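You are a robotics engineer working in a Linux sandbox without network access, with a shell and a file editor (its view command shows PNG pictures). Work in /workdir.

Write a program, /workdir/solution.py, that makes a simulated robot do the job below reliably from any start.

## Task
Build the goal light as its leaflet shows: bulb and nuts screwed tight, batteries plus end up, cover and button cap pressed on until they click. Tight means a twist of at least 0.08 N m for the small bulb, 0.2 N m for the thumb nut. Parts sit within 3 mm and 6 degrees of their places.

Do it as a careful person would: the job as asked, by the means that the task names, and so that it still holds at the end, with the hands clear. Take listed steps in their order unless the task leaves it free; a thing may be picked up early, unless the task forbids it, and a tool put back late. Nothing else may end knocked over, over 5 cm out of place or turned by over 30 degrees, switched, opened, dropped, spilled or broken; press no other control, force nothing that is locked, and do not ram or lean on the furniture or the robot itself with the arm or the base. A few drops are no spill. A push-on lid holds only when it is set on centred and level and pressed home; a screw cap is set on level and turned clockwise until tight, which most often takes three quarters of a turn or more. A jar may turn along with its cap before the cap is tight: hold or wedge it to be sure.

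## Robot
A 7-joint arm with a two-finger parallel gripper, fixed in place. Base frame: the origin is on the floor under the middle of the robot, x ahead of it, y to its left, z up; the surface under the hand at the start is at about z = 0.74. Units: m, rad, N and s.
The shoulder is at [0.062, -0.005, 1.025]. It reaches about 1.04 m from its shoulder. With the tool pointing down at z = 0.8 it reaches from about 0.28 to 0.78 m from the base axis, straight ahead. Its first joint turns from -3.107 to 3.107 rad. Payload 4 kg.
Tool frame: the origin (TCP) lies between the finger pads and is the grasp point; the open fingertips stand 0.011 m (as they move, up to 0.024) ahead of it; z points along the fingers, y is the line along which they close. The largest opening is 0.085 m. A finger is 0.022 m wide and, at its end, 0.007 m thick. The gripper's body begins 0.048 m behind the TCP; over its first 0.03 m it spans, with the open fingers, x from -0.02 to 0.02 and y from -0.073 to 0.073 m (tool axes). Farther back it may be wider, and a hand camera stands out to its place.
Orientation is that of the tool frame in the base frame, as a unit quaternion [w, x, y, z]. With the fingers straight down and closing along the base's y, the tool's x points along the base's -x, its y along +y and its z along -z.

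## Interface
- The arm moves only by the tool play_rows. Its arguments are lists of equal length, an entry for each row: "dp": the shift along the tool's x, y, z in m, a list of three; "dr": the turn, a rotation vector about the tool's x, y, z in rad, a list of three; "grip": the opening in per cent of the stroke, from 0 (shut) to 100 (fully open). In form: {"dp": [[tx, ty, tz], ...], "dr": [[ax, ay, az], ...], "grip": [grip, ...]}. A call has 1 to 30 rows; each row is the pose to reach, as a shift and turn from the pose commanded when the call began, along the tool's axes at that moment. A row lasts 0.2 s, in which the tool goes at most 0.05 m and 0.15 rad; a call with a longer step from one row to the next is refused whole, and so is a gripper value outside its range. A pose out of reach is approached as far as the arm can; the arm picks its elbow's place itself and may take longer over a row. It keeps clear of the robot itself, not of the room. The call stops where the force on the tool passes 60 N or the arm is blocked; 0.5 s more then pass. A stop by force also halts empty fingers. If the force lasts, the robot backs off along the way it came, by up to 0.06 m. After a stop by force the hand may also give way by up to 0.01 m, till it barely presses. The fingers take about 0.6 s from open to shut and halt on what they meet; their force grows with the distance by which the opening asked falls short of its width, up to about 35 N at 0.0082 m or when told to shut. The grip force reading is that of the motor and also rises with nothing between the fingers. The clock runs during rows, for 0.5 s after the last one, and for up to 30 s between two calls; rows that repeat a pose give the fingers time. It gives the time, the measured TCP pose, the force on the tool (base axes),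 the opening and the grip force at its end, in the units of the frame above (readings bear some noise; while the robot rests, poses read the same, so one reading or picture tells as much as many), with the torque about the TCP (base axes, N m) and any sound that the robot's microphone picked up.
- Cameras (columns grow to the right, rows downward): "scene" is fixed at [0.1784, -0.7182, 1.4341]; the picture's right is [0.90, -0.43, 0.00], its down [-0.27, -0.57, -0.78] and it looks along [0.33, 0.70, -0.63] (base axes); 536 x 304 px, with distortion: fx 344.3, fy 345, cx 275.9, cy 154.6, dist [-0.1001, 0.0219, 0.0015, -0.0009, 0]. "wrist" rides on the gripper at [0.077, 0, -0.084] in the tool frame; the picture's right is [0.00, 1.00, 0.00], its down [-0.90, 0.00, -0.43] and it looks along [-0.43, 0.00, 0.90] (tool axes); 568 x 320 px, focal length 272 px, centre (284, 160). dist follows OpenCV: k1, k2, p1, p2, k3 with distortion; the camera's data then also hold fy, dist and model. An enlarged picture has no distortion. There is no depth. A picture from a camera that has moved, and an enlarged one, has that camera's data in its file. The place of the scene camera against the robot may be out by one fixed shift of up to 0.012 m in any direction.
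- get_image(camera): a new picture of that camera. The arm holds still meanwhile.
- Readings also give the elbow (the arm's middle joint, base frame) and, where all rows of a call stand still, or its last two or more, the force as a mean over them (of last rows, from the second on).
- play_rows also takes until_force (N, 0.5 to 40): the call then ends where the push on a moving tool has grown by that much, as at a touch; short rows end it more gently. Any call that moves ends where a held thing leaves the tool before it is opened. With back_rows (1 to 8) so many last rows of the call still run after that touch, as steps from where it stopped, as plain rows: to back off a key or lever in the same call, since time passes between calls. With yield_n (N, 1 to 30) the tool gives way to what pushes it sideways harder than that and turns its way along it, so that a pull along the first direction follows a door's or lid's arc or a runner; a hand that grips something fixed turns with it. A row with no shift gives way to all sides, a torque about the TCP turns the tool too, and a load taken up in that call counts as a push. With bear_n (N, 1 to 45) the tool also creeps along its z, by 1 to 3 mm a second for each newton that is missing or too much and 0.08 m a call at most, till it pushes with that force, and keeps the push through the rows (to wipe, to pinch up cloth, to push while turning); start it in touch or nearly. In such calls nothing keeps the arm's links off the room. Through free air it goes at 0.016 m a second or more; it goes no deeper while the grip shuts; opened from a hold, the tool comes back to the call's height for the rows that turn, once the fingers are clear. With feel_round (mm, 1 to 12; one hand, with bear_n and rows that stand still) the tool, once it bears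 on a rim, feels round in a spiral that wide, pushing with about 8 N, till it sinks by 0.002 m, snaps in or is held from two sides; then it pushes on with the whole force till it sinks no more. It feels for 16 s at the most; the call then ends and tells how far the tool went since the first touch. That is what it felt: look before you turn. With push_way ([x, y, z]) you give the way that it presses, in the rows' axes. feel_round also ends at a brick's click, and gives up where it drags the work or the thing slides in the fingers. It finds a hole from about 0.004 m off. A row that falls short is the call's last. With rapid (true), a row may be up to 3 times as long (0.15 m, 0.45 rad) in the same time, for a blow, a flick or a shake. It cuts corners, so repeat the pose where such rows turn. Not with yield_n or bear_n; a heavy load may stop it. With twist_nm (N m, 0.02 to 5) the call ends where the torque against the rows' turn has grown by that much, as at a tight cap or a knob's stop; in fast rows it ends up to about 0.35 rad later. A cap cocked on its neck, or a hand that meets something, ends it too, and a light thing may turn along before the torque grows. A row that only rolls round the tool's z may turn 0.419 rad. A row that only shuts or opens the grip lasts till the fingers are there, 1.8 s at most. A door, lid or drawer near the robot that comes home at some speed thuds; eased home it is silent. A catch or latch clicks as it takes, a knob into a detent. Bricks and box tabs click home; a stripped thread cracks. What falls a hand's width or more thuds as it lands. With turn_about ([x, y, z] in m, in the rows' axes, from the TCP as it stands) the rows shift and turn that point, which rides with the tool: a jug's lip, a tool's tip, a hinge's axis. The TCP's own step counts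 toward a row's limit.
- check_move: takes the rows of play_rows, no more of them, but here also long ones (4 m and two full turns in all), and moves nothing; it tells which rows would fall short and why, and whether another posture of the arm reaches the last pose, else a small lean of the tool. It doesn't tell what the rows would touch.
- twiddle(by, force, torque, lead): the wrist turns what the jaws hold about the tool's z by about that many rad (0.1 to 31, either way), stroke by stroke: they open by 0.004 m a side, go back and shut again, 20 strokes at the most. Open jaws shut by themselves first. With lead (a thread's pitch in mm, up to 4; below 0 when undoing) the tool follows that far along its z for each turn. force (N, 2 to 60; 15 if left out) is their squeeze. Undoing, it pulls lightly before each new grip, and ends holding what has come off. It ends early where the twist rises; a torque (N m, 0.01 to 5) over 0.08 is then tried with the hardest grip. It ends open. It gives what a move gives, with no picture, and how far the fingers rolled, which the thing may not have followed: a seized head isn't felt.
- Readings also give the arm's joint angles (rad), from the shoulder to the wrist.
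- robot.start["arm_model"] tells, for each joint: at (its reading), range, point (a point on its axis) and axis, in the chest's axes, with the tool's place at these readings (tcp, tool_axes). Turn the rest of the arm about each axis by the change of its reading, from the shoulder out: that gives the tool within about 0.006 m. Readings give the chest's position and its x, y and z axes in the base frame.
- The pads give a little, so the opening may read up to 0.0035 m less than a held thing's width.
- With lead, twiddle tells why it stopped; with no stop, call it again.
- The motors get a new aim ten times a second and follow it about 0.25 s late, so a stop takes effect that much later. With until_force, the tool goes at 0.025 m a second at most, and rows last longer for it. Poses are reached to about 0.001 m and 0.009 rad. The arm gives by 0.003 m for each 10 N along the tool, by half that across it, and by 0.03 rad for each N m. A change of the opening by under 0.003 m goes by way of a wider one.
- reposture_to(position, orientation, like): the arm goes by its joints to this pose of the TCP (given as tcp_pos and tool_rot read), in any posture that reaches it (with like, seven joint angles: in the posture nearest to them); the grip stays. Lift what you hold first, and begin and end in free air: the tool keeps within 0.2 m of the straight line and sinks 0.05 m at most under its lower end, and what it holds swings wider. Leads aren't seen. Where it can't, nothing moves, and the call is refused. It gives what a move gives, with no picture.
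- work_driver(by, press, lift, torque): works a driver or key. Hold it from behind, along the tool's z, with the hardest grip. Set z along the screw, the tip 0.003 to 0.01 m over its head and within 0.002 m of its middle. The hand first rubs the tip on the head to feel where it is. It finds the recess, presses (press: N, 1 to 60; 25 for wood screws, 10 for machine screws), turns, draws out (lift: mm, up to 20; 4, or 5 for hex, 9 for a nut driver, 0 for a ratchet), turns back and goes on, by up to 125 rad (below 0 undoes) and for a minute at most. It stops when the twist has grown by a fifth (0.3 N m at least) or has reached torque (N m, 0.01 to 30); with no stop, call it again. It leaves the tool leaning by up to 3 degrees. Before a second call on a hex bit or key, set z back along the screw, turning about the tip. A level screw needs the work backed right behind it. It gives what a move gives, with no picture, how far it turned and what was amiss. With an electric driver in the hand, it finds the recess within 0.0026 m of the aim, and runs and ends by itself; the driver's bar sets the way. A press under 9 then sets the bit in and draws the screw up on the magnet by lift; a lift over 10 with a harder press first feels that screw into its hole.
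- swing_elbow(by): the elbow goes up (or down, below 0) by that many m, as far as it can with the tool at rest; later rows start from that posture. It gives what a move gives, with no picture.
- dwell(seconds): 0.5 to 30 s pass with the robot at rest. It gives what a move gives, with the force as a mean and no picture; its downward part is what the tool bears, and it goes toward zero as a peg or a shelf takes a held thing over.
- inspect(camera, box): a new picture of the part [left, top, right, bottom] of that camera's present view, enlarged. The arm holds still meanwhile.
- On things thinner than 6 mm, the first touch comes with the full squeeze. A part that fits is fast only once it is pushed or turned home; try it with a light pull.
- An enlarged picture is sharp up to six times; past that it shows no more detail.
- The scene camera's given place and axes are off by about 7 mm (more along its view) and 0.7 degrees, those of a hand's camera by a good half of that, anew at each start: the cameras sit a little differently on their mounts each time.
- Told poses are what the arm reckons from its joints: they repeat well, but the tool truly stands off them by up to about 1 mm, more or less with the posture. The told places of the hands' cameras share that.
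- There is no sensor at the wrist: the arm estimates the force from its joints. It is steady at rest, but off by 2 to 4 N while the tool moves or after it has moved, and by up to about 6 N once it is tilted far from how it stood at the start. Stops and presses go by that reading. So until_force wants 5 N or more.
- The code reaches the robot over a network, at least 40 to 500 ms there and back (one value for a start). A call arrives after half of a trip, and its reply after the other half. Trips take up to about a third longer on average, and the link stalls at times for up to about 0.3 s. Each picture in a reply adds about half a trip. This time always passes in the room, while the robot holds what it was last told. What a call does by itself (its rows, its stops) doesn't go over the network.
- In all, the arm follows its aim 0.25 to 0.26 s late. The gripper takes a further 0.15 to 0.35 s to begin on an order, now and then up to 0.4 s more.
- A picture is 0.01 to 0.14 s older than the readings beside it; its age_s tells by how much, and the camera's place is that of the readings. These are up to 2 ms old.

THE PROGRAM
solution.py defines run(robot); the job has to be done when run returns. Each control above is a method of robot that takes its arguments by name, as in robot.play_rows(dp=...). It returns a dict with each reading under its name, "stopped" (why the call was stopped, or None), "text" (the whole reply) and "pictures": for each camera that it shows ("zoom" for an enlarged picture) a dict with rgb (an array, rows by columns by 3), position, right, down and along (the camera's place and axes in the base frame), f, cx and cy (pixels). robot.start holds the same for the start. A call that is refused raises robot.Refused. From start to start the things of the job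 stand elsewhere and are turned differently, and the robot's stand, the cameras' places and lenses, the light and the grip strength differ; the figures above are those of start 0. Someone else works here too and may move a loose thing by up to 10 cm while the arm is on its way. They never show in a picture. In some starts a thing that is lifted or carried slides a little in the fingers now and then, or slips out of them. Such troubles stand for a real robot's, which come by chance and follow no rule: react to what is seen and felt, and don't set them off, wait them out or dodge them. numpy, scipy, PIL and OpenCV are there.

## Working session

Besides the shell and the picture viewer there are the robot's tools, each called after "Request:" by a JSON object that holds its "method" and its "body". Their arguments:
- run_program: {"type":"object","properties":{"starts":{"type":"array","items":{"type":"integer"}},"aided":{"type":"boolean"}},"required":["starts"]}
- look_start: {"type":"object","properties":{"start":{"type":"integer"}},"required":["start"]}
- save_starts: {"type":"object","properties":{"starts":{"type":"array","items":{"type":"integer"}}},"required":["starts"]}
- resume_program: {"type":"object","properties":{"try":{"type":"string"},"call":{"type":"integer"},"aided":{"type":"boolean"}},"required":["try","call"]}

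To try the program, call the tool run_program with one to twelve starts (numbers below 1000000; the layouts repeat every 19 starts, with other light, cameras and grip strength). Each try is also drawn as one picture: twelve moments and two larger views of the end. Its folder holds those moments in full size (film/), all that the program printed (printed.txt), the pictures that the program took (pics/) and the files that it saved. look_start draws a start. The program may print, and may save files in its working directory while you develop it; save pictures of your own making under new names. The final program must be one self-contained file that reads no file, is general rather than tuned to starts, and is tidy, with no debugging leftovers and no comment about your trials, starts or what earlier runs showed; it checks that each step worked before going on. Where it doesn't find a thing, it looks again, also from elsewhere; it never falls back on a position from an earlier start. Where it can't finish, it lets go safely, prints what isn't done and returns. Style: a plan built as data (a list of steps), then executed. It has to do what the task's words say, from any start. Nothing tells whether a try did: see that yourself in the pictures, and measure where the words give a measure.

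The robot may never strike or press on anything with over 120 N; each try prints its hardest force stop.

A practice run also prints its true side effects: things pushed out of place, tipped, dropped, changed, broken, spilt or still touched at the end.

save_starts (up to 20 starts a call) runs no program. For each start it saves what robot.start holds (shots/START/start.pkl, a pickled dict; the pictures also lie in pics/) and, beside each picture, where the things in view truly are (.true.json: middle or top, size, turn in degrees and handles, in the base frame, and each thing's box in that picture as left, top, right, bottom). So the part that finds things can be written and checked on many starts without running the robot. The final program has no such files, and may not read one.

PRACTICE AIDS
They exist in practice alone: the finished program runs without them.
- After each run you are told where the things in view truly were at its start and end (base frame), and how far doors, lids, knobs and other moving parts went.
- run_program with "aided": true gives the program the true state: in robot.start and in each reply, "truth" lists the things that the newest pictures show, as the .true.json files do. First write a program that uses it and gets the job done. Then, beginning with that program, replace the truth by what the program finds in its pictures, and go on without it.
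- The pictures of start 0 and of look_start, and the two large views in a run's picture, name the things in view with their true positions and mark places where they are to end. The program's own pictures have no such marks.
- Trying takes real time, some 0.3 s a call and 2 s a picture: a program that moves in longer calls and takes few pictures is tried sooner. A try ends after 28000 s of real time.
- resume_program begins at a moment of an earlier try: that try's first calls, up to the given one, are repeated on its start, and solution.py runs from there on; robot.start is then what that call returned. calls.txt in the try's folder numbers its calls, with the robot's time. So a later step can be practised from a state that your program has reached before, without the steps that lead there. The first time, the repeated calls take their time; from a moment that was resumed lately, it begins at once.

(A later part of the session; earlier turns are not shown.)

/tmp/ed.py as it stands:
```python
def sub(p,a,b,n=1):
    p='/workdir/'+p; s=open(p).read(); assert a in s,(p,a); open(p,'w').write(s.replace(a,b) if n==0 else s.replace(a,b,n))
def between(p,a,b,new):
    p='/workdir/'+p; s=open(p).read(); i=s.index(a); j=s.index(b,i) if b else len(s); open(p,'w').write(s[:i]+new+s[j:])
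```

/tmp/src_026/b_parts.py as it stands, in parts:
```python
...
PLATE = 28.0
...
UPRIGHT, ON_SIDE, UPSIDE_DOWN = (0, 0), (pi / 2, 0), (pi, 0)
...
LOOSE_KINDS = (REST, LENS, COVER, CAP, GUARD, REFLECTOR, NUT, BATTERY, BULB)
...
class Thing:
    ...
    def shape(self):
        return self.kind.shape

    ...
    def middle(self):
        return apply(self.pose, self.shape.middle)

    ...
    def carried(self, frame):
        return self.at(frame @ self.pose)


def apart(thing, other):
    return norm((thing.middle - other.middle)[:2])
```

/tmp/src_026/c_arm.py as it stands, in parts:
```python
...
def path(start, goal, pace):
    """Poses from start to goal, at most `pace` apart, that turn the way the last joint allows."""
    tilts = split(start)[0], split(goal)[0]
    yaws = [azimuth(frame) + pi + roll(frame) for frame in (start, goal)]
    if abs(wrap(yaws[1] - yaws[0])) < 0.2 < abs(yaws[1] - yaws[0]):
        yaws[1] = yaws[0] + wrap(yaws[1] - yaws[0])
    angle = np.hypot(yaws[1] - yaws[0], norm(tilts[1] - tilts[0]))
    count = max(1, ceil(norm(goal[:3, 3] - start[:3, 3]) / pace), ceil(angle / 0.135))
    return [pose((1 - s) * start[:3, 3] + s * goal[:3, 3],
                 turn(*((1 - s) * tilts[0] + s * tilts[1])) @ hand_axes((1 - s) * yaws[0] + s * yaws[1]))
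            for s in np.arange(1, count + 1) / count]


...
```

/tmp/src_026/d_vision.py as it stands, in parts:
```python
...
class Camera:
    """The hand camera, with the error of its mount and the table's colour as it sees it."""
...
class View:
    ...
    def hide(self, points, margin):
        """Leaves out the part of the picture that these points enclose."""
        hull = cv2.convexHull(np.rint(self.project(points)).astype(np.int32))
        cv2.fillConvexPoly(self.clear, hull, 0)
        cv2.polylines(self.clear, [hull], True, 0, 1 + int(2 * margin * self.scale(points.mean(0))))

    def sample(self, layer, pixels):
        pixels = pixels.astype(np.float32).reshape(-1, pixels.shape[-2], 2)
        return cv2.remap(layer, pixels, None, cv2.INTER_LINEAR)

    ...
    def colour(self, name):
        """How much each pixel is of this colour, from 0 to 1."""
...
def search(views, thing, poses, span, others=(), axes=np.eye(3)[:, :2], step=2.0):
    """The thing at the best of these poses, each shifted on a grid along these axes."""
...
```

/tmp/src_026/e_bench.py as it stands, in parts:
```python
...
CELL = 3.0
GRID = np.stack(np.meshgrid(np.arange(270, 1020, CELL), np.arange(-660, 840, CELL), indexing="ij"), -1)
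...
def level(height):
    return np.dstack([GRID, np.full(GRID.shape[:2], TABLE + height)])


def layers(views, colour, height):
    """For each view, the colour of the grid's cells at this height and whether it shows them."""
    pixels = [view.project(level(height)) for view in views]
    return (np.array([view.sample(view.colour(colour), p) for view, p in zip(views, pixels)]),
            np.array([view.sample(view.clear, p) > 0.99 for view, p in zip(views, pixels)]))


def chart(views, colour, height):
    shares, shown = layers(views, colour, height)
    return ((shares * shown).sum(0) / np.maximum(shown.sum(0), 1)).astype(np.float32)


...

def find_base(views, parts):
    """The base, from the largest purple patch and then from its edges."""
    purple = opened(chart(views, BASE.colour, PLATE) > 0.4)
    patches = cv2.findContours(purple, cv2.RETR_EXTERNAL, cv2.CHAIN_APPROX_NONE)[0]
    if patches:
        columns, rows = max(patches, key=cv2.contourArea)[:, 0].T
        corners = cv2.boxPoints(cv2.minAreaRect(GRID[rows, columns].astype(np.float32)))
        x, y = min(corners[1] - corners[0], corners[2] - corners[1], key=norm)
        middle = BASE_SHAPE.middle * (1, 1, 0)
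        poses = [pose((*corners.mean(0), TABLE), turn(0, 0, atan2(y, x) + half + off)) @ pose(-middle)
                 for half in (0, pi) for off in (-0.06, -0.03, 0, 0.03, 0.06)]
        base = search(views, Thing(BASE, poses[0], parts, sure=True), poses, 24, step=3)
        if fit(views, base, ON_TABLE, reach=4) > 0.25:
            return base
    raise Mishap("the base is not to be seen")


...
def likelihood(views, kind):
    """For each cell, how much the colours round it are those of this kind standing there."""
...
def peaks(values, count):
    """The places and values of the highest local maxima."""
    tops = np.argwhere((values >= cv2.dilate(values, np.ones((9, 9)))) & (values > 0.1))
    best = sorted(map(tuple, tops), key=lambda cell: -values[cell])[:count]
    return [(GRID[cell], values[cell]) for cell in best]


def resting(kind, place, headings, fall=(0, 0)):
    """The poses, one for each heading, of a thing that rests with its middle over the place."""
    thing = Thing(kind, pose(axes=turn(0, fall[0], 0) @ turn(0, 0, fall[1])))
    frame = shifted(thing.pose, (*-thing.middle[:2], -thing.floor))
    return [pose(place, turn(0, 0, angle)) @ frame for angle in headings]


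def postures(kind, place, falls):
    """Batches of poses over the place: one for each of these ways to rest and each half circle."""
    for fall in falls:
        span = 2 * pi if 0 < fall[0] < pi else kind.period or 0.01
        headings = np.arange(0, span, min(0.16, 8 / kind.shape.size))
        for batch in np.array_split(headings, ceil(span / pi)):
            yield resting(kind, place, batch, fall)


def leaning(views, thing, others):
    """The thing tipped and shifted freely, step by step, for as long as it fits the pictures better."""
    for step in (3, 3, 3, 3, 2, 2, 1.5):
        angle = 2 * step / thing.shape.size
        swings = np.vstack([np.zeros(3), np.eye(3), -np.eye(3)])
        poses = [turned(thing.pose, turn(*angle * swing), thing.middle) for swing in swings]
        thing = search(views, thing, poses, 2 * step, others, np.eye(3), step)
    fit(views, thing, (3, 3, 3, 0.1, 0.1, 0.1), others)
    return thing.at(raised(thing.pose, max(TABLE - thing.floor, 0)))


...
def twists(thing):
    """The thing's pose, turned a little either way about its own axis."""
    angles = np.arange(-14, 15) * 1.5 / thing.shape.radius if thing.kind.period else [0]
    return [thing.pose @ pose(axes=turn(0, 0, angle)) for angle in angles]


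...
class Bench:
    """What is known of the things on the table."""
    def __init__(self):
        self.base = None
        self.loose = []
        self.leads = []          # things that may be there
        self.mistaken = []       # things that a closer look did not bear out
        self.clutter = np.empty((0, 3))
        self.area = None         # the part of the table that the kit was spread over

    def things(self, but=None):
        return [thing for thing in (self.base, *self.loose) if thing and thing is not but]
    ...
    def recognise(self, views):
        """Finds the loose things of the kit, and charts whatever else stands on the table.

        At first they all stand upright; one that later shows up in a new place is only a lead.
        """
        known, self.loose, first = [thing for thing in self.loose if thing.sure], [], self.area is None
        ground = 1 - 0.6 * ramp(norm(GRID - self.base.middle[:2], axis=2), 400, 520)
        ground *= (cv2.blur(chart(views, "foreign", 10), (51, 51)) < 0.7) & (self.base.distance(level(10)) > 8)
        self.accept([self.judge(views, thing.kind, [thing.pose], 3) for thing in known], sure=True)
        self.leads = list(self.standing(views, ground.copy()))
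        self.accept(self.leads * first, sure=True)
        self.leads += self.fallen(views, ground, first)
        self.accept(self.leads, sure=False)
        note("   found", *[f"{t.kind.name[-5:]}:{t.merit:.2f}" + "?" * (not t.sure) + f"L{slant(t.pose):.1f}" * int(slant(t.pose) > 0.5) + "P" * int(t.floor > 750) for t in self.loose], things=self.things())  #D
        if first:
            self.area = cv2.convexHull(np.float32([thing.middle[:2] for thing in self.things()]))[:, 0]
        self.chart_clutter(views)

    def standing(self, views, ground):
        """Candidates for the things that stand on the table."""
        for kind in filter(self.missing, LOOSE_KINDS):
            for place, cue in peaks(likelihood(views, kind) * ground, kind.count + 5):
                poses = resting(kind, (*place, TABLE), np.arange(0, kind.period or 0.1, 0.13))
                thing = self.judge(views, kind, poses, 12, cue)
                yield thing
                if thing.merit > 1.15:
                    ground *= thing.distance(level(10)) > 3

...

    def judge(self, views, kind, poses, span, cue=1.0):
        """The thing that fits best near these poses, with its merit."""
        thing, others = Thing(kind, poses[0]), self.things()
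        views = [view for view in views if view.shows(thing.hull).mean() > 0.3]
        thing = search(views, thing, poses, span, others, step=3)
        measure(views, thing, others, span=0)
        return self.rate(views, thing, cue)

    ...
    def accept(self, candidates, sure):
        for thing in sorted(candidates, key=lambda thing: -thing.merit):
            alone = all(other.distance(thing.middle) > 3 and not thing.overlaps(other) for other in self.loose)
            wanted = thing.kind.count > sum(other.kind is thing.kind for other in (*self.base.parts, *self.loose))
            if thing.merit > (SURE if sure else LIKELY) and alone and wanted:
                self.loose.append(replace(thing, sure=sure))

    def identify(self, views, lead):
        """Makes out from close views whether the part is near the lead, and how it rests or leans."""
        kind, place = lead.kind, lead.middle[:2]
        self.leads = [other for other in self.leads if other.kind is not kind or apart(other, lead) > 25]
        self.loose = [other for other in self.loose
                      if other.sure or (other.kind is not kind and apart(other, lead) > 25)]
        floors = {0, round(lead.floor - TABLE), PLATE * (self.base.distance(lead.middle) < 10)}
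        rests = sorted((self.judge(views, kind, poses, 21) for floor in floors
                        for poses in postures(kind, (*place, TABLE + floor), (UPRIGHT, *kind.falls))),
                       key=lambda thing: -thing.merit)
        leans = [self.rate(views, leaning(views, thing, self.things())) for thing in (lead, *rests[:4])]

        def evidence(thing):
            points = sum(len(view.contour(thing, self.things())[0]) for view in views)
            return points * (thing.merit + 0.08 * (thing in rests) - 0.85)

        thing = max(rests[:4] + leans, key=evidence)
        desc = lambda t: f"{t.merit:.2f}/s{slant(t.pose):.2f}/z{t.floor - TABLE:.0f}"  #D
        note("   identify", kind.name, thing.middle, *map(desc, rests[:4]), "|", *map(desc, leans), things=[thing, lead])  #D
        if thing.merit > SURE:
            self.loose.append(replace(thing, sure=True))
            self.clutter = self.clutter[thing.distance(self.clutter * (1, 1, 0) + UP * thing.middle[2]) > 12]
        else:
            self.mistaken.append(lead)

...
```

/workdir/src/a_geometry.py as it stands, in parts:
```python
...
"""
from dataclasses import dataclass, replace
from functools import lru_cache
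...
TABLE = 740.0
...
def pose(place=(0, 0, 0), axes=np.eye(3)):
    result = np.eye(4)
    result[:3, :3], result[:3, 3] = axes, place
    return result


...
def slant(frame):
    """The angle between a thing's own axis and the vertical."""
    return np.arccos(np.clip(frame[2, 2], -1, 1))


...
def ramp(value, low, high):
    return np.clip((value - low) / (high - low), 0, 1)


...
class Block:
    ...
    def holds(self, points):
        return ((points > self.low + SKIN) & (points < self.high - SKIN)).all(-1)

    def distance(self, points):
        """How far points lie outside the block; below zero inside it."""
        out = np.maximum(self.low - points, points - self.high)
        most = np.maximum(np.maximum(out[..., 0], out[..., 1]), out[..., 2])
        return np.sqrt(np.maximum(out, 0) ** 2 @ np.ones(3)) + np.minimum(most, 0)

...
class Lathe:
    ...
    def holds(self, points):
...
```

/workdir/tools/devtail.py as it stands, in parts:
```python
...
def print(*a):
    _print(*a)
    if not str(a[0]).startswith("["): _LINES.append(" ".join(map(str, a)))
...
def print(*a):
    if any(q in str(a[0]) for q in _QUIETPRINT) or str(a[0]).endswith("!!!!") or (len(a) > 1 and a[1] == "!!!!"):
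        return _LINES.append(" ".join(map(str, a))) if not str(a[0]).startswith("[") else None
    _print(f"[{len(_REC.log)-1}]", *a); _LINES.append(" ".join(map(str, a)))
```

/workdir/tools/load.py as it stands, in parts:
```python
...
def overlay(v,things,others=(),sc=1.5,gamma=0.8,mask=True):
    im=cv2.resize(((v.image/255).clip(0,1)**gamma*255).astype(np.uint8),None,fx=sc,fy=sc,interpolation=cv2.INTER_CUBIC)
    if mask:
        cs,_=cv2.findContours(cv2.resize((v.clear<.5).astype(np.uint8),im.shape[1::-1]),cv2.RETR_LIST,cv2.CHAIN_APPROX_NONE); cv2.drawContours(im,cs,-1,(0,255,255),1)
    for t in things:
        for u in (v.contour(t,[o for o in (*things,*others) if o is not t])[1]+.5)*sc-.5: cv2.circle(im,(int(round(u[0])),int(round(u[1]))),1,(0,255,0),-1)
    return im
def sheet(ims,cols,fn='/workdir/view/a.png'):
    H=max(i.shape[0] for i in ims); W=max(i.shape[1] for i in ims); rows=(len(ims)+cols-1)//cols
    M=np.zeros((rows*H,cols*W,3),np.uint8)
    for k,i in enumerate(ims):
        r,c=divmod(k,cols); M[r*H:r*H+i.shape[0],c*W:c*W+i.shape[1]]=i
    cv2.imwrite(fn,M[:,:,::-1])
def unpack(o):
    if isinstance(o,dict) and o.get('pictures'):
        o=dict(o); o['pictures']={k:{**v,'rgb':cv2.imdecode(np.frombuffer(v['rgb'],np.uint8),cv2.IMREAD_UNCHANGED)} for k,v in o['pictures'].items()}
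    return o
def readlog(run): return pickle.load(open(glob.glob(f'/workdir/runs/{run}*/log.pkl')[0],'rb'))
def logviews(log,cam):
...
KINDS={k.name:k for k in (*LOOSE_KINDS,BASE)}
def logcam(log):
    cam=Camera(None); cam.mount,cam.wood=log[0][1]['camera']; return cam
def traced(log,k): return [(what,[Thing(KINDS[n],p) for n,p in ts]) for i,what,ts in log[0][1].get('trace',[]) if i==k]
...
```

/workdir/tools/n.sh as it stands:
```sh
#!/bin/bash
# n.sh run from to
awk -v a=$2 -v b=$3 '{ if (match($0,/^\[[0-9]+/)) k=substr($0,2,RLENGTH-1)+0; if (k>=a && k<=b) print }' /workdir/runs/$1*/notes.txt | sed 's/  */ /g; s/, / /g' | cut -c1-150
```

```bash
cd /workdir && cat > /tmp/pk.py <<'E'
from load import *
from copy import copy
import sys
cases=pickle.load(open('/tmp/cases.pkl','rb'))
data=[];cur=None
for c in cases:
    if cur!=c['run']:
        cur=c['run']; log=pickle.load(open(f'/workdir/runs/{cur}/log.pkl','rb')); cam=logcam(log)
        def views(i):
            out=[]
            for k in range(i+1):
                n,kw,o=log[k]
                if isinstance(o,str): continue
                if 'tcp_pos' in o:
                    w,x,y,z=o['tool_rot']; tool=pose(1e3*np.array(o['tcp_pos']),Rotation.from_quat((x,y,z,w)).as_matrix()); op=1e3*o['opening']
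                if n=='get_image' and op<5: out.append((o,tool,op))
            return [(unpack(o)['pictures']['wrist'],t,op) for o,t,op in out[-6:]]
        V0=views(c['first'][0])
    data.append(dict(c,V=views(c['call']),V0=V0,mount=cam.mount,wood=cam.wood))
pickle.dump(data,open('/tmp/cases2.pkl','wb'))
E
tools/py /tmp/pk.py; cat > /tmp/pk2.py <<'E'
from load import *
from copy import copy
def without(views,things):
    out=[]
    for v in views:
        v.colour('pale'); v=copy(v); v.clear=v.clear.copy()
        for t in things: v.hide(t.hull,3)
        out.append(v)
    return out
def patches(views,kind,h): return np.minimum(*[chart(views,n,h) for n in (kind.colour,'foreign')])
def patches2(views,kind,h):
    a,shown=layers(views,kind.colour,h); b,_=layers(views,'foreign',h)
    return ((np.minimum(a,b)*shown).sum(0)/np.maximum(shown.sum(0),1)).astype(np.float32)
R=[]
for c in pickle.load(open('/tmp/cases2.pkl','rb')):
    cam=Camera(None); cam.mount,cam.wood=c['mount'],c['wood']
    V=[View(cam,*v) for v in c['V']]; V0=[View(cam,*v) for v in c['V0']]
    truth=Thing(KINDS[c['truth'][0]],c['truth'][1]); kind=truth.kind
    T=[Thing(KINDS[n],p) for n,p in c['found']]; base=T[0]; base.parts=tuple(Thing(KINDS[n],p) for n,p in c['fitted'])
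    loose=[t for t in T[1:] if slant(t.pose)<0.3 and apart(t,truth)>30 and (t.kind is not kind or kind.count>1)]
    T0=[Thing(KINDS[n],p) for n,p in c['first'][1]][1:]
    ground = 1 - 0.6 * ramp(norm(GRID - base.middle[:2], axis=2), 400, 520)
    g0=ground.copy()
    ground *= (cv2.blur(chart(V, "foreign", 10), (51, 51)) < 0.7) & (base.distance(level(10)) > 8)
    plate = (base.distance(level(10)) < 0) & ~base.holds(level(PLATE + 4))
    for t in loose: ground *= t.distance(level(10)) > 5
    size=int(max(kind.shape.height,24)/CELL)
    W=without(V,loose+[p.carried(base.pose) for p in base.parts]); W0=without(V0,T0)
    res=[]
    for mode in range(3):
        P=[]
        for floor,region in ((0,ground),(PLATE,plate)):
            if mode==0:
                sh=patches(V,kind,floor+15)
                blobs=cv2.blur(sh*region,(size,size))-1.5*cv2.blur(sh,(2*size,2*size))
            else:
                sh=np.clip(patches(W,kind,floor+15)-cv2.dilate(patches(W0,kind,floor+15),np.ones((5,5))),0,1)
                if mode==2: region=g0
                blobs=cv2.blur(sh*region,(size,size))-1.5*cv2.blur(sh,(2*size,2*size))
            P+=peaks(3*blobs,4)
        P.sort(key=lambda p:-p[1])
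        d=[norm(p-truth.middle[:2]) for p,v in P]
        hit=[i for i,x in enumerate(d) if x<12+0.6*kind.shape.size]
        res.append(f"r{hit[0]} d{min(d[i] for i in hit):3.0f} v{P[hit[0]][1]:.2f} o{max([v for (p,v),x in zip(P,d) if x>30+kind.shape.size],default=0):.2f}" if hit else f"MISS {min(d,default=0):4.0f}            ")
    print(c['run'][1:3],c['run'][9:],c['call'],kind.name[-7:].ljust(8),' | '.join(res))
E
tools/py /tmp/pk2.py
```

```text
22 11 167 lens     r0 d 11 v1.15 o0.00 | r0 d 11 v1.15 o0.00 | r0 d  8 v1.15 o0.00
22 14 292 battery  r0 d  4 v0.73 o0.00 | r0 d  4 v0.73 o0.00 | r0 d  4 v0.87 o0.00
22 14 361 battery  r0 d 10 v0.70 o0.00 | r0 d 10 v0.70 o0.00 | r0 d  3 v0.70 o0.00
22 15 349 battery  r0 d  9 v0.69 o0.00 | r0 d  9 v0.69 o0.00 | r0 d  9 v0.69 o0.00
23 17 54 bulb     MISS  115             | MISS  127             | MISS  116            
23 17 84 bulb     r5 d 20 v0.35 o0.52 | r0 d  9 v0.76 o0.19 | r0 d  9 v0.76 o0.19
23 17 111 bulb     r1 d 17 v0.40 o0.46 | r0 d 11 v0.76 o0.16 | r0 d 11 v0.76 o0.16
23 17 359 lens     r0 d  2 v0.81 o0.00 | r0 d  2 v0.81 o0.00 | r0 d  2 v0.83 o0.00
23 17 607 battery  r0 d  7 v0.57 o0.00 | r0 d  7 v0.57 o0.00 | r0 d  7 v0.57 o0.00
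23 17 746 ton cap  r6 d 10 v0.31 o1.34 | r2 d 10 v0.31 o1.34 | r4 d 10 v0.31 o1.34
23 17 762 ton cap  r3 d  8 v0.31 o0.80 | r2 d  8 v0.31 o0.82 | r5 d  8 v0.31 o0.88
23 18 330 flector  r0 d  5 v0.43 o0.34 | MISS   38             | MISS  126            
23 18 611 umb nut  r0 d  8 v0.70 o0.41 | r0 d  8 v0.70 o0.19 | r0 d  1 v1.26 o0.21
23 18 732 battery  r0 d  5 v0.78 o0.00 | r0 d  5 v0.78 o0.00 | r0 d  5 v0.78 o0.00
23 18 754 battery  r0 d  8 v0.75 o0.00 | r0 d  8 v0.75 o0.00 | r0 d  8 v0.75 o0.00
23 38 93 flector  r0 d  1 v1.28 o0.51 | r0 d  1 v1.21 o0.23 | r0 d  1 v1.21 o0.23
23 38 128 flector  r0 d  1 v1.22 o0.20 | r0 d  1 v1.29 o0.12 | r0 d  1 v1.29 o0.25
23 38 182 flector  r0 d  5 v0.44 o0.25 | MISS  396             | MISS  382            
23 38 236 lens     r0 d 11 v0.78 o0.00 | r0 d 11 v0.78 o0.00 | r0 d  4 v0.78 o0.00
23 38 253 lens     r0 d 11 v0.81 o0.00 | r0 d 11 v0.81 o0.00 | r0 d  3 v0.85 o0.00
23 38 635 battery  r0 d  9 v0.84 o0.00 | r0 d  9 v0.84 o0.00 | r0 d  9 v0.84 o0.10
23 39 68 bulb     r1 d  9 v0.47 o0.58 | r0 d  8 v0.65 o0.00 | r0 d  8 v0.65 o0.13
23 39 188 lens     r0 d  4 v0.99 o0.00 | r0 d  4 v0.99 o0.00 | r0 d  4 v0.99 o0.00
23 39 326 umb nut  r0 d  3 v0.99 o0.71 | r0 d  3 v0.99 o0.00 | r0 d  3 v0.99 o0.17
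25 40 242 flector  r0 d  3 v1.41 o0.27 | r0 d  3 v1.41 o0.22 | r0 d  3 v1.41 o0.22
25 40 304 guard    r0 d 14 v0.46 o0.17 | r0 d  5 v0.49 o0.00 | r0 d  5 v0.52 o0.00
25 40 367 umb nut  r0 d  5 v1.20 o0.43 | r0 d  5 v1.20 o0.00 | r0 d  5 v1.20 o0.00
25 40 421 battery  r0 d  8 v0.67 o0.00 | r0 d  8 v0.67 o0.00 | r0 d  8 v0.67 o0.00
25 40 552 lens     r0 d  5 v0.98 o0.00 | r0 d  5 v0.98 o0.00 | r0 d 12 v1.20 o0.00
25 41 57 bulb     r0 d 12 v0.83 o0.36 | r0 d 12 v0.77 o0.00 | r0 d 10 v0.87 o0.11
25 41 96 bulb     r0 d  8 v0.91 o0.36 | r0 d  8 v0.92 o0.24 | r0 d  6 v0.92 o0.24
25 41 176 guard    r0 d 44 v0.10 o0.00 | MISS    0             | r0 d 28 v0.35 o0.00
25 41 237 umb nut  r0 d  2 v1.22 o0.58 | r0 d  2 v1.22 o0.10 | r0 d  2 v1.22 o0.10
25 41 279 umb nut  r0 d  1 v1.23 o0.66 | r0 d  1 v1.23 o0.11 | r0 d  1 v1.23 o0.11
25 41 374 battery  r0 d 11 v0.77 o0.00 | r0 d 11 v0.77 o0.00 | r0 d 11 v0.77 o0.00
25 41 464 ton cap  MISS  287             | r0 d 10 v0.30 o0.13 | r1 d 10 v0.30 o0.13
25 41 503 ton cap  r3 d 10 v0.27 o0.57 | r0 d 10 v0.29 o0.00 | r1 d 10 v0.29 o0.00
25 41 546 ton cap  r2 d 12 v0.38 o0.62 | r0 d 10 v0.38 o0.17 | r0 d 10 v0.38 o0.17
25 41 642 lens     r0 d 12 v1.31 o0.00 | r0 d 12 v1.31 o0.00 | r0 d  8 v1.31 o0.00
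26 42 240 y cover  r4 d 21 v0.30 o0.47 | r0 d 21 v0.31 o0.22 | r0 d 21 v0.31 o0.28
26 42 511 guard    r0 d 26 v0.48 o0.17 | r0 d 26 v0.52 o0.21 | r0 d 16 v0.55 o0.27
26 42 539 guard    r0 d 24 v0.46 o0.18 | r0 d 24 v0.50 o0.22 | r0 d 13 v0.53 o0.23
26 42 610 guard    r0 d 31 v0.37 o0.31 | r0 d 31 v0.37 o0.33 | r4 d 31 v0.37 o0.38
26 43 57 bulb     r0 d  7 v0.89 o0.49 | r0 d  7 v0.81 o0.26 | r0 d  7 v0.81 o0.27
26 43 598 y cover  MISS  106             | r5 d 28 v0.17 o0.20 | r0 d 21 v0.42 o0.28
26 43 685 battery  r0 d 10 v0.63 o0.00 | r0 d 10 v0.63 o0.00 | r0 d  4 v0.71 o0.00
26 43 950 ton cap  r3 d 19 v0.26 o0.60 | r0 d 11 v0.26 o0.12 | r1 d  9 v0.27 o0.20
27 101 49 bulb     r0 d  9 v0.47 o0.44 | r0 d  9 v0.36 o0.00 | r0 d  9 v0.36 o0.33
27 44 129 lens     r0 d 13 v0.90 o0.00 | r0 d 13 v0.90 o0.00 | r0 d  6 v0.90 o0.00
27 45 47 bulb     r0 d 10 v0.88 o0.51 | r0 d  9 v0.87 o0.00 | r0 d  9 v0.87 o0.00
26 43 349 guard    MISS  275             | MISS  290             | r0 d 62 v0.46 o0.38
26 43 394 guard    MISS  275             | MISS  272             | r0 d 62 v0.50 o0.39
26 43 440 guard    MISS  275             | MISS  105             | r0 d 46 v0.51 o0.38
26 43 486 guard    MISS  302             | MISS  284             | r0 d 62 v0.46 o0.37
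26 42 319 flector  r0 d 11 v0.83 o0.24 | r0 d 11 v0.95 o0.15 | r0 d 11 v0.95 o0.15
26 42 364 flector  r0 d 10 v0.86 o0.29 | r0 d 13 v0.94 o0.00 | r0 d 13 v0.94 o0.00
26 43 155 flector  r0 d  6 v0.80 o0.23 | r0 d  5 v1.08 o0.30 | r0 d  5 v1.22 o0.32
26 43 202 flector  r0 d 13 v0.69 o0.29 | r0 d  8 v1.05 o0.13 | r0 d  8 v1.15 o0.13
```

```bash
cd /workdir && cat > /tmp/e.py <<'E'
from ed import *
sub('src/a_geometry.py',"from dataclasses import","from copy import copy\nfrom dataclasses import")
sub('src/c_arm.py',"ceil(angle / 0.135))","ceil(angle / 0.124))")
sub('src/d_vision.py','''    def sample(self, layer, pixels):''','''    def without(self, things):
        """A copy of the view that leaves these things out."""
        view = copy(self)
        view.clear = self.clear.copy()
        for thing in things:
            view.hide(thing.hull, 3)
        return view

    def sample(self, layer, pixels):''')
sub('src/e_bench.py','''def find_base(views, parts):''','''def patches(views, kind, height):
    """For each cell, how much of this kind's colour shows at this height."""
    return np.minimum(chart(views, kind.colour, height), chart(views, "foreign", height))


def find_base(views, parts):''')
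sub('src/e_bench.py','''        thing = search(views, thing, poses, 2 * step, others, np.eye(3), step)
''','''        thing = search(views, thing, poses, 2 * step, others, np.eye(3), step)
        thing = search(views, thing, [thing.pose, *twists(thing)[::2]], 0, others, step=step)
''')
sub('src/e_bench.py','''        self.area = None         # the part of the table that the kit was spread over
''','''        self.area = None         # the part of the table that the kit was spread over
        self.backdrop = []       # the first views of the table, with the kit left out
''')
between('src/e_bench.py','''        known, self.loose, first =''','''        note("   found"''','''        known, self.loose, first = [thing for thing in self.loose if thing.sure], [], not self.backdrop
        near = 1 - 0.6 * ramp(norm(GRID - self.base.middle[:2], axis=2), 400, 520)
        self.accept([self.judge(views, thing.kind, [thing.pose], 3) for thing in known], sure=True)
        self.leads = list(self.standing(views, near))
        self.accept(self.leads * first, sure=True)
        self.leads += [] if first else self.fallen(views, near)
        self.accept(self.leads, sure=False)
''')
sub('src/e_bench.py','''        if first:
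            self.area =''','''        if first:
            self.backdrop = [view.without(self.loose) for view in views]
            self.area =''')
between('src/e_bench.py','''    def standing(self''','''    def judge(self''','''    def standing(self, views, near):
        """Candidates for missing things that stand on the table."""
        ground = near * (cv2.blur(chart(views, "foreign", 10), (51, 51)) < 0.7)
        ground *= self.base.distance(level(10)) > 8
        for kind in filter(self.missing, LOOSE_KINDS):
            for place, cue in peaks(likelihood(views, kind) * ground, kind.count + 5):
                poses = resting(kind, (*place, TABLE), np.arange(0, kind.period or 0.1, 0.13))
                thing = self.judge(views, kind, poses, 12, cue)
                yield thing
                if thing.merit > 1.15:
                    ground *= thing.distance(level(10)) > 3

    def fallen(self, views, near):
        """Candidates for missing parts, lying any way up, where their colour has newly appeared."""
        fitted = [part.carried(self.base.pose) for part in self.base.parts]
        rest, outside = [view.without(self.loose + fitted) for view in views], self.base.distance(level(10))
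        for kind in filter(self.missing, LOOSE_KINDS):
            size = int(max(kind.shape.height, 24) / CELL)
            for floor, region in ((0, outside > -5), (PLATE, outside < 10)):
                before = cv2.dilate(patches(self.backdrop, kind, floor + 15), np.ones((5, 5)))
                new = np.maximum(patches(rest, kind, floor + 15) - before, 0)
                blobs = cv2.blur(new, (size, size)) - 1.5 * cv2.blur(new, (2 * size, 2 * size))
                for place, cue in peaks(3 * blobs * near * region, 3):
                    for poses in postures(kind, (*place, TABLE + floor)):
                        yield self.judge(views, kind, poses, 21, 2 * cue)

''')
between('src/e_bench.py','''def postures(''','''        span = 2 * pi if''','''def postures(kind, place):
    """Batches of poses over the place: one for each way to rest and each half circle."""
    for fall in (UPRIGHT, *kind.falls):
''')
sub('src/e_bench.py','''        rests = sorted((self.judge(views, kind, poses, 21) for floor in floors
                        for poses in postures(kind, (*place, TABLE + floor), (UPRIGHT, *kind.falls))),
                       key=lambda thing: -thing.merit)''','''        span = 3 * round(5 + kind.shape.size / 9)
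        rests = [self.judge(views, kind, poses, span)
                 for floor in floors for poses in postures(kind, (*place, TABLE + floor))]
        rests.sort(key=lambda thing: -thing.merit)''')
E
tools/py /tmp/e.py; cat > /tmp/pk3.py <<'E'
from load import *
import sys,time
def note(*a,**k): pass
import load; load.note=note
sel=sys.argv[1]
for n,c in enumerate(pickle.load(open('/tmp/cases2.pkl','rb'))):
    if not eval(sel): continue
    cam=Camera(None); cam.mount,cam.wood=c['mount'],c['wood']
    V=[View(cam,*v) for v in c['V']]; V0=[View(cam,*v) for v in c['V0']]
    truth=Thing(KINDS[c['truth'][0]],c['truth'][1]); kind=truth.kind
    T=[Thing(KINDS[n],p,sure=True) for n,p in c['found']]; base=T[0]; base.parts=tuple(Thing(KINDS[n],p,sure=True) for n,p in c['fitted'])
    b=Bench(); b.base=base
    b.loose=[t for t in T[1:] if slant(t.pose)<0.3 and apart(t,truth)>30 and (t.kind is not kind or kind.count>1)]
    T0=[Thing(KINDS[n],p) for n,p in c['first'][1]]
    b.backdrop=[v.without(T0[1:]) for v in V0]; b.area=cv2.convexHull(np.float32([t.middle[:2] for t in T0]))[:,0]
    miss=b.missing; b.missing=lambda k: miss(k) if k is kind else 0
    t0=time.time(); b.recognise(V)
    L=sorted([l for l in b.leads if l.kind is kind],key=lambda l:-l.merit); out=[]
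    for l in L:
        if all(apart(l,o)>25 for o in out): out.append(l)
    print(c['run'][1:3],c['run'][9:],c['call'],kind.name[-7:].ljust(8),f"s{slant(truth.pose):.1f}",' | '.join(f"{l.merit:.2f} d{apart(l,truth):3.0f} s{slant(l.pose):.1f}" for l in out[:4]),f"{time.time()-t0:.0f}s")
E
(tools/py /tmp/pk3.py 'n%2==0' > /tmp/o0 2>&1 & tools/py /tmp/pk3.py 'n%2==1' > /tmp/o1 2>&1; wait); sort /tmp/o0 /tmp/o1
```

```text
Still running in the background as job /tmp/bash_jobs.1000/01074616caa9 (pid 8165).
```

```bash
cd /workdir && tools/n.sh 027_start45 118 183 | cut -c1-170
```

```text
[118 335s] put down [468.41 169.14 739.96] 0.0 739.85
[118 335s] take reflector slant 0.0 tilt 0.0 roll 2.69 w 47 open 65 back 0.0 room 34.26 leaves 0 direct
[121 344s] confirm reflector [469.0 168.88] 0.75 2.1
[124 347s] confirm reflector [469.28 169.52] 0.74 0.81
[127 354s] closed 46.9 [-0.28 -0.02 0.2]
[128 354s] load 0.67 [0.5 0.1 -0.0 0.2 19.1] | 0.71 [0.9 0.0 -0.5 0.4 -12.8] 46.9 
[131 363s] base 0.73 [-0.34 -0.19] -2.94
[131 363s] load 0.37 [-0.0 0.3 4.7 -0.0 0.0] | 0.81 [-4.2 -0.3 10.4 -32.0 1.5] 46.9 SWUNG
[131 363s] !!!!
While trying to set the reflector: the reflector has swung too far in the fingers.
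[131 363s] == set the reflector
[133 367s] load 0.75 [0.0 -0.1 -0.1 -0.2 18.6] | 0.75 [-0.1 -0.1 0.1 -0.3 18.8] 46.9 
[137 379s] put down [468.14 168.87 740.27] 0.0 740.17
[139 384s] elbow 0.71 0.71 [0.28 0.06 -0.16]
[144 391s] elbow 0.71 0.71 [-0.2 0.58 -0.68]
[147 396s] elbow 0.63 0.44 [-0.11 -0.26 0.18]
[153 405s] found n cap:1.49 rest:1.39 lens:1.38 cover:1.34 b nut:1.26 b nut:1.23 ector:1.15 ttery:1.12 ttery:1.06 guard:0.89?
[153 405s] take reflector slant 0.0 tilt 0.0 roll -1.16 w 47 open 65 back 0.0 room 40.0 leaves 0 direct
[156 440s] confirm reflector [468.1 168.81] 0.75 9.84
[156 440s] take reflector slant 0.0 tilt 0.0 roll -0.8 w 47 open 65 back 0.0 room 39.94 leaves 0 direct
[158 444s] elbow 0.67 0.56 [-0.09 -0.27 -0.0]
[160 446s] confirm reflector [468.08 168.58] 0.73 0.24
[163 450s] confirm reflector [467.85 168.62] 0.73 0.32
[166 456s] closed 46.9 [-0.15 0.28 0.6]
[167 456s] load 0.63 [-0.3 0.2 0.1 0.2 19.1] | 0.65 [-0.5 0.3 0.6 0.6 -12.8] 46.9 
[170 462s] base 0.68 [0.09 0.62] 0.66
[170 462s] load 0.57 [-0.1 -0.0 0.5 -0.1 -25.5] | 0.6 [-0.5 0.0 1.1 -0.1 -25.5] 46.9 
[176 471s] base 0.65 [0.11 0.27] -1.22
[176 471s] load 0.66 [-0.1 0.1 0.1 -0.1 12.8] | 0.59 [-0.5 0.5 5.0 4.9 -12.6] 46.9 
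[180 480s] down False 27.36 [-0.12 -0.09] []
[183 484s] base 0.7 [-0.67 -0.25] -0.77
[183 484s] seat 0.79 [-0.5 1.7 0.6 1.0 0.2 -3.3] | 0.79 [-0.6 1.8 1.1 1.1 0.2 -3.8] 0.800000011920929
[183 484s] == set the lens
[183 484s] take lens slant 0.0 tilt 0.2 roll -0.06 w 58 open 76 back 0.0 room 40.0 leaves 0 
```

```bash
cd /workdir; cat /tmp/bash_jobs.1000/01074616caa9/stdout | grep -v found | cut -c1-140; cat /tmp/bash_jobs.1000/01074616caa9/stderr | tail; cat > /tmp/a.py <<'E'
from load import *
log=readlog('027_start45'); V=logviews(log,logcam(log)); ims=[]
for k in (124,128,131,133,163,167,170,176,183):
    k=max(j for j in V if j<=k); tr=[ts for w,ts in traced(log,k) if w!='base']
    im=overlay(V[k],tr[-1][:1],sc=0.9,mask=False); cv2.putText(im,str(k),(4,16),0,0.55,(255,255,0),2); ims.append(im)
sheet(ims,3)
E
tools/py /tmp/a.py
```

```text
22 11 167 lens     s1.6 1.28 d  4 s1.6 3s
22 14 292 battery  s1.6 1.24 d  2 s1.6 | 0.27 d168 s0.0 | 0.15 d459 s0.0 | 0.11 d505 s0.0 5s
22 14 361 battery  s1.6 1.22 d  1 s1.6 | 0.19 d361 s0.0 | 0.18 d518 s0.0 | 0.18 d397 s0.0 6s
22 15 349 battery  s1.6 1.16 d  4 s1.6 | 0.18 d272 s0.0 | 0.17 d409 s0.0 | 0.16 d261 s0.0 5s
23 17 111 bulb     s1.3 1.13 d  0 s1.3 | 0.74 d469 s0.0 | 0.71 d449 s0.0 | 0.60 d404 s0.0 5s
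23 17 359 lens     s1.6 1.38 d  1 s1.6 5s
23 17 54 bulb     s0.0 1.14 d135 s1.3 | 0.81 d312 s1.3 | 0.71 d232 s0.0 | 0.50 d635 s1.3 6s
23 17 607 battery  s1.6 1.12 d  1 s1.6 | 0.32 d252 s0.0 | 0.20 d211 s0.0 | 0.19 d427 s0.0 4s
23 17 746 ton cap  s0.0 1.12 d  5 s1.6 | 0.86 d214 s0.0 | 0.79 d 65 s1.6 | 0.32 d 96 s1.6 3s
23 17 762 ton cap  s0.0 1.37 d  4 s0.0 | 0.80 d207 s1.6 | 0.75 d 65 s1.6 | 0.54 d833 s0.0 5s
23 17 84 bulb     s1.3 1.05 d  1 s1.6 | 0.73 d774 s3.1 | 0.73 d369 s0.0 | 0.68 d395 s0.0 4s
23 18 330 flector  s0.0 0.90 d171 s0.0 | 0.85 d251 s0.0 | 0.75 d329 s0.0 | 0.73 d298 s0.0 40s
23 18 611 umb nut  s0.0 1.24 d  0 s0.0 | 0.67 d 27 s1.6 | 0.61 d399 s3.1 | 0.44 d503 s0.0 7s
23 18 732 battery  s1.6 1.20 d  1 s1.6 | 0.19 d528 s0.0 | 0.13 d487 s0.0 | 0.11 d570 s0.0 4s
23 18 754 battery  s1.6 1.21 d  1 s1.6 | 0.75 d405 s0.0 | 0.33 d285 s0.0 | 0.32 d442 s0.0 4s
23 38 128 flector  s1.6 1.18 d  1 s1.6 | 0.82 d148 s0.0 | 0.80 d179 s0.0 | 0.73 d175 s0.0 21s
23 38 182 flector  s0.0 0.82 d257 s0.0 | 0.78 d139 s1.6 | 0.72 d282 s0.0 | 0.67 d333 s0.0 37s
23 38 236 lens     s1.6 1.42 d  1 s1.6 4s
23 38 253 lens     s1.6 1.43 d  0 s1.6 | 0.65 d 32 s0.0 5s
23 38 635 battery  s1.6 1.16 d  2 s1.6 | 0.60 d 36 s3.1 | 0.19 d210 s0.0 | 0.16 d238 s0.0 5s
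23 38 93 flector  s1.6 1.06 d  2 s1.6 | 0.85 d167 s0.0 | 0.76 d197 s0.0 | 0.74 d437 s0.0 35s
23 39 188 lens     s1.6 1.39 d  1 s1.6 3s
23 39 326 umb nut  s0.0 1.27 d  4 s3.1 | 0.49 d232 s3.1 | 0.44 d665 s0.0 | 0.39 d564 s0.0 5s
23 39 68 bulb     s1.3 1.19 d  1 s1.3 | 0.83 d137 s0.0 | 0.69 d148 s0.0 | 0.57 d287 s0.0 4s
25 40 242 flector  s1.6 1.05 d  0 s1.6 | 0.79 d432 s0.0 | 0.72 d107 s0.0 | 0.68 d583 s0.0 17s
25 40 304 guard    s1.8 1.01 d  1 s1.8 | 0.73 d 26 s0.0 | 0.61 d463 s0.0 | 0.61 d445 s0.0 54s
25 40 367 umb nut  s1.6 1.11 d  0 s1.6 | 0.27 d234 s0.0 | 0.20 d 85 s0.0 | -0.44 d293 s0.0 3s
25 40 421 battery  s1.6 1.14 d  1 s1.6 | 0.23 d545 s0.0 | 0.20 d319 s0.0 | 0.17 d390 s0.0 4s
25 40 552 lens     s1.6 1.25 d  3 s1.6 3s
25 41 176 guard    s1.6 0.90 d  3 s1.6 | 0.66 d271 s0.0 | 0.61 d478 s0.0 | 0.57 d399 s0.0 59s
25 41 237 umb nut  s3.1 1.32 d  1 s3.1 | 0.56 d 79 s0.0 | 0.50 d 56 s1.6 | 0.31 d405 s0.0 6s
25 41 279 umb nut  s3.1 1.30 d  0 s3.1 | 0.62 d 78 s3.1 | 0.45 d 57 s1.6 | 0.31 d405 s0.0 6s
25 41 374 battery  s1.6 1.17 d  1 s1.6 | 0.27 d371 s0.0 | 0.22 d422 s0.0 | 0.16 d497 s0.0 4s
25 41 464 ton cap  s3.1 1.42 d  0 s3.1 | 0.48 d 31 s1.6 | 0.34 d561 s1.6 | 0.12 d569 s1.6 7s
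25 41 503 ton cap  s3.1 1.38 d  1 s3.1 | 0.81 d527 s0.0 | -0.11 d485 s0.0 | -0.48 d122 s0.0 5s
25 41 546 ton cap  s3.1 1.44 d  1 s3.1 | 0.71 d475 s0.0 | 0.44 d268 s1.6 | -0.09 d521 s0.0 7s
25 41 57 bulb     s1.3 1.16 d  1 s1.3 | 0.84 d 31 s0.0 | 0.84 d352 s0.0 | 0.75 d359 s0.0 8s
25 41 642 lens     s1.6 1.39 d  1 s1.6 4s
25 41 96 bulb     s1.3 1.20 d  1 s1.3 | 0.82 d442 s0.0 | 0.81 d464 s0.0 | 0.75 d479 s0.0 9s
26 42 240 y cover  s3.1 1.24 d  1 s3.1 | 0.87 d451 s1.6 | 0.86 d334 s0.0 | 0.84 d299 s0.0 20s
26 42 319 flector  s0.0 0.88 d  6 s2.1 | 0.71 d125 s0.0 | 0.68 d193 s0.0 | 0.67 d137 s0.0 22s
26 42 364 flector  s0.0 0.98 d 10 s1.6 | 0.75 d724 s0.0 | 0.75 d129 s0.0 | 0.73 d 79 s0.0 20s
26 42 511 guard    s1.8 0.98 d  1 s1.8 | 0.72 d 26 s0.0 | 0.65 d326 s0.0 | 0.64 d149 s1.6 53s
26 42 539 guard    s1.8 0.99 d  1 s1.8 | 0.73 d 38 s1.6 | 0.60 d582 s0.0 | 0.58 d681 s1.8 52s
26 42 610 guard    s1.8 0.85 d  7 s1.8 | 0.75 d134 s2.1 | 0.74 d153 s1.6 | 0.62 d418 s0.0 77s
26 43 155 flector  s0.0 1.01 d  2 s1.6 | 0.91 d 37 s3.1 | 0.75 d1110 s2.1 | 0.73 d721 s0.0 18s
26 43 202 flector  s0.0 0.96 d  2 s2.1 | 0.77 d195 s0.0 | 0.73 d726 s0.0 | 0.70 d173 s0.0 28s
26 43 349 guard    s0.0 0.85 d 57 s1.6 | 0.74 d287 s0.0 | 0.68 d 69 s1.8 | 0.67 d 46 s1.6 98s
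26 43 394 guard    s0.0 0.88 d 56 s1.6 | 0.83 d291 s1.6 | 0.78 d302 s2.1 | 0.76 d272 s2.1 80s
26 43 440 guard    s0.0 0.90 d 56 s1.6 | 0.79 d284 s0.0 | 0.78 d 51 s1.8 | 0.70 d293 s2.1 87s
26 43 486 guard    s0.0 0.85 d 57 s1.6 | 0.78 d 56 s1.6 | 0.69 d287 s2.1 | 0.60 d261 s0.0 97s
26 43 57 bulb     s1.6 1.27 d  1 s1.6 | 1.06 d570 s1.3 | 0.79 d324 s0.0 | 0.64 d244 s0.0 8s
26 43 598 y cover  s3.1 1.36 d  1 s0.0 | 0.86 d314 s0.0 | 0.70 d340 s0.0 | 0.68 d271 s0.0 22s
26 43 685 battery  s1.6 1.17 d  2 s1.6 | 0.27 d624 s0.0 | 0.23 d705 s0.0 | -0.04 d644 s0.0 4s
26 43 950 ton cap  s3.1 1.45 d  4 s0.0 | 0.65 d232 s0.0 | 0.48 d326 s1.6 | 0.43 d1018 s0.0 5s
27 101 49 bulb     s1.6 1.05 d 10 s3.1 | 0.78 d 20 s1.3 | 0.76 d728 s0.0 | 0.64 d503 s0.0 7s
27 44 129 lens     s1.6 1.40 d  0 s1.6 3s
27 45 47 bulb     s1.3 1.31 d  1 s1.3 | 0.72 d208 s0.0 | 0.68 d713 s0.0 | 0.64 d197 s0.0 7s
```

View /workdir/view/a.png

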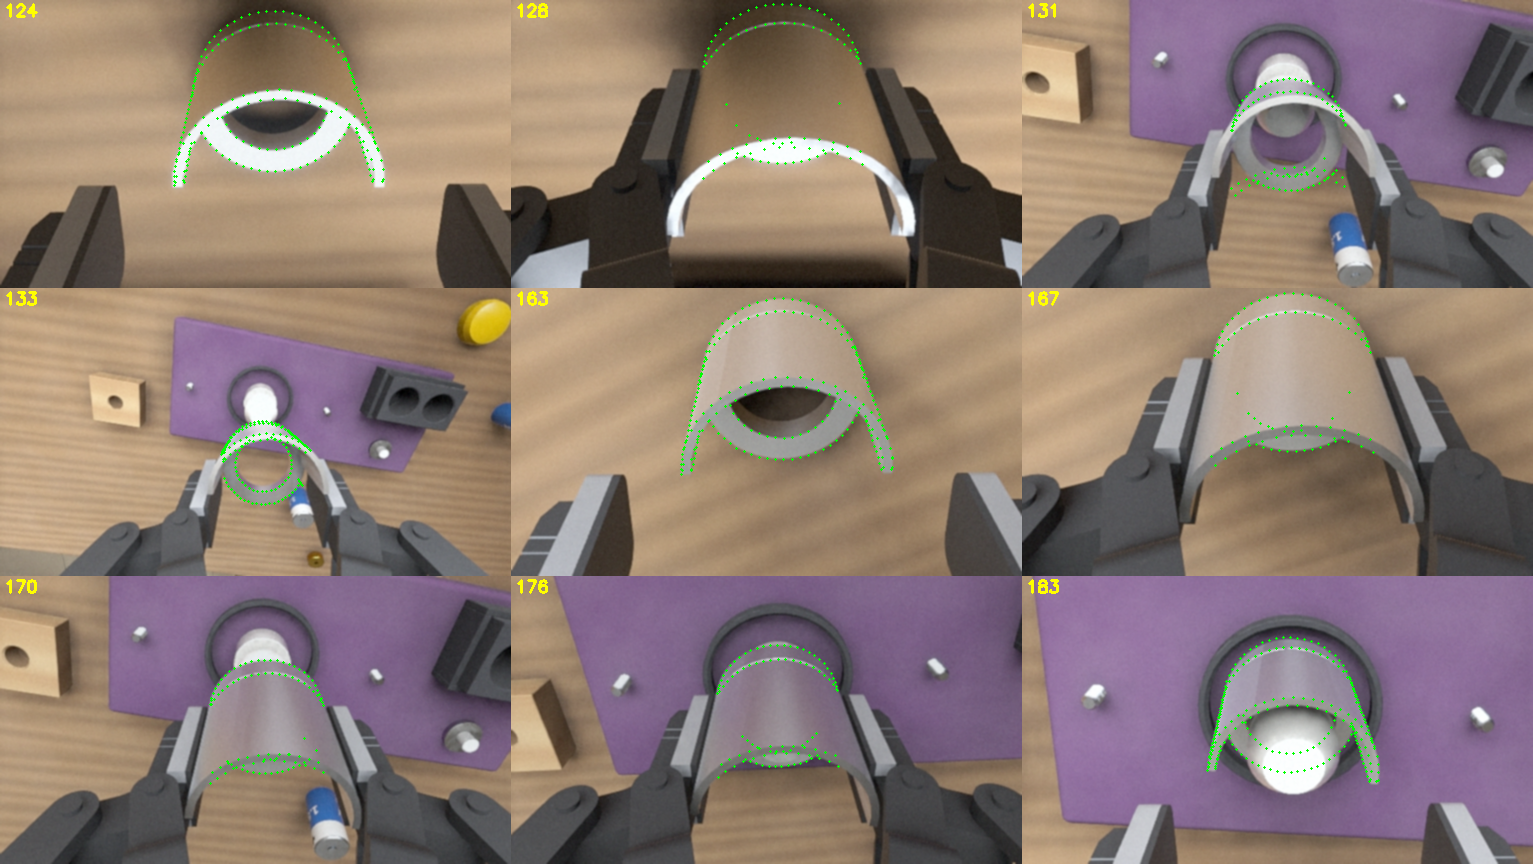

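```bash
cd /workdir && grep -n "twist" /tmp/src_023/*.py | head; cat > /tmp/a.py <<'E'
from load import *
import re
for d in sorted(glob.glob('/workdir/runs/02[127]_*')):
    log=pickle.load(open(d+'/log.pkl','rb')); V=None
    tr=log[0][1]['trace']; out=[]
    notes={int(re.match(r'\[(\d+)',l).group(1)):l for l in open(d+'/notes.txt') if re.match(r'\[\d+ \d+s\]\s+load',l)}
    for i,w,ts in tr:
        if w=='load' and ts[0][0] in('reflector','guard','battery cover'):
            v=eval(re.search(r'load \S+ (\[.*?\])',notes[i]).group(1))
            if abs(v[4])>2.5: out.append((i,ts[0][0][:4],v[4]))
    print(d[-11:],out)
E
tools/py /tmp/a.py
```

```text
/tmp/src_023/e_bench.py:103:def twists(thing):
/tmp/src_023/e_bench.py:112:    The closing fingers may push it aside; once it is lifted it may slide down, twist or swing.
/tmp/src_023/e_bench.py:117:    slid = search([view], held, twists(held), span, others, ways, step=1)
/tmp/src_023/e_bench.py:125:    swung = search([view], swung, twists(swung), 3, others, axes[:, ::2], 1.5)
/tmp/src_023/g_builder.py:286:            return "twist" in stoppedTraceback (most recent call last):
  File "/tmp/a.py", line 10, in <module>
    if abs(v[4])>2.5: out.append((i,ts[0][0][:4],v[4]))
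           ~^^^
IndexError: list index out of range
```

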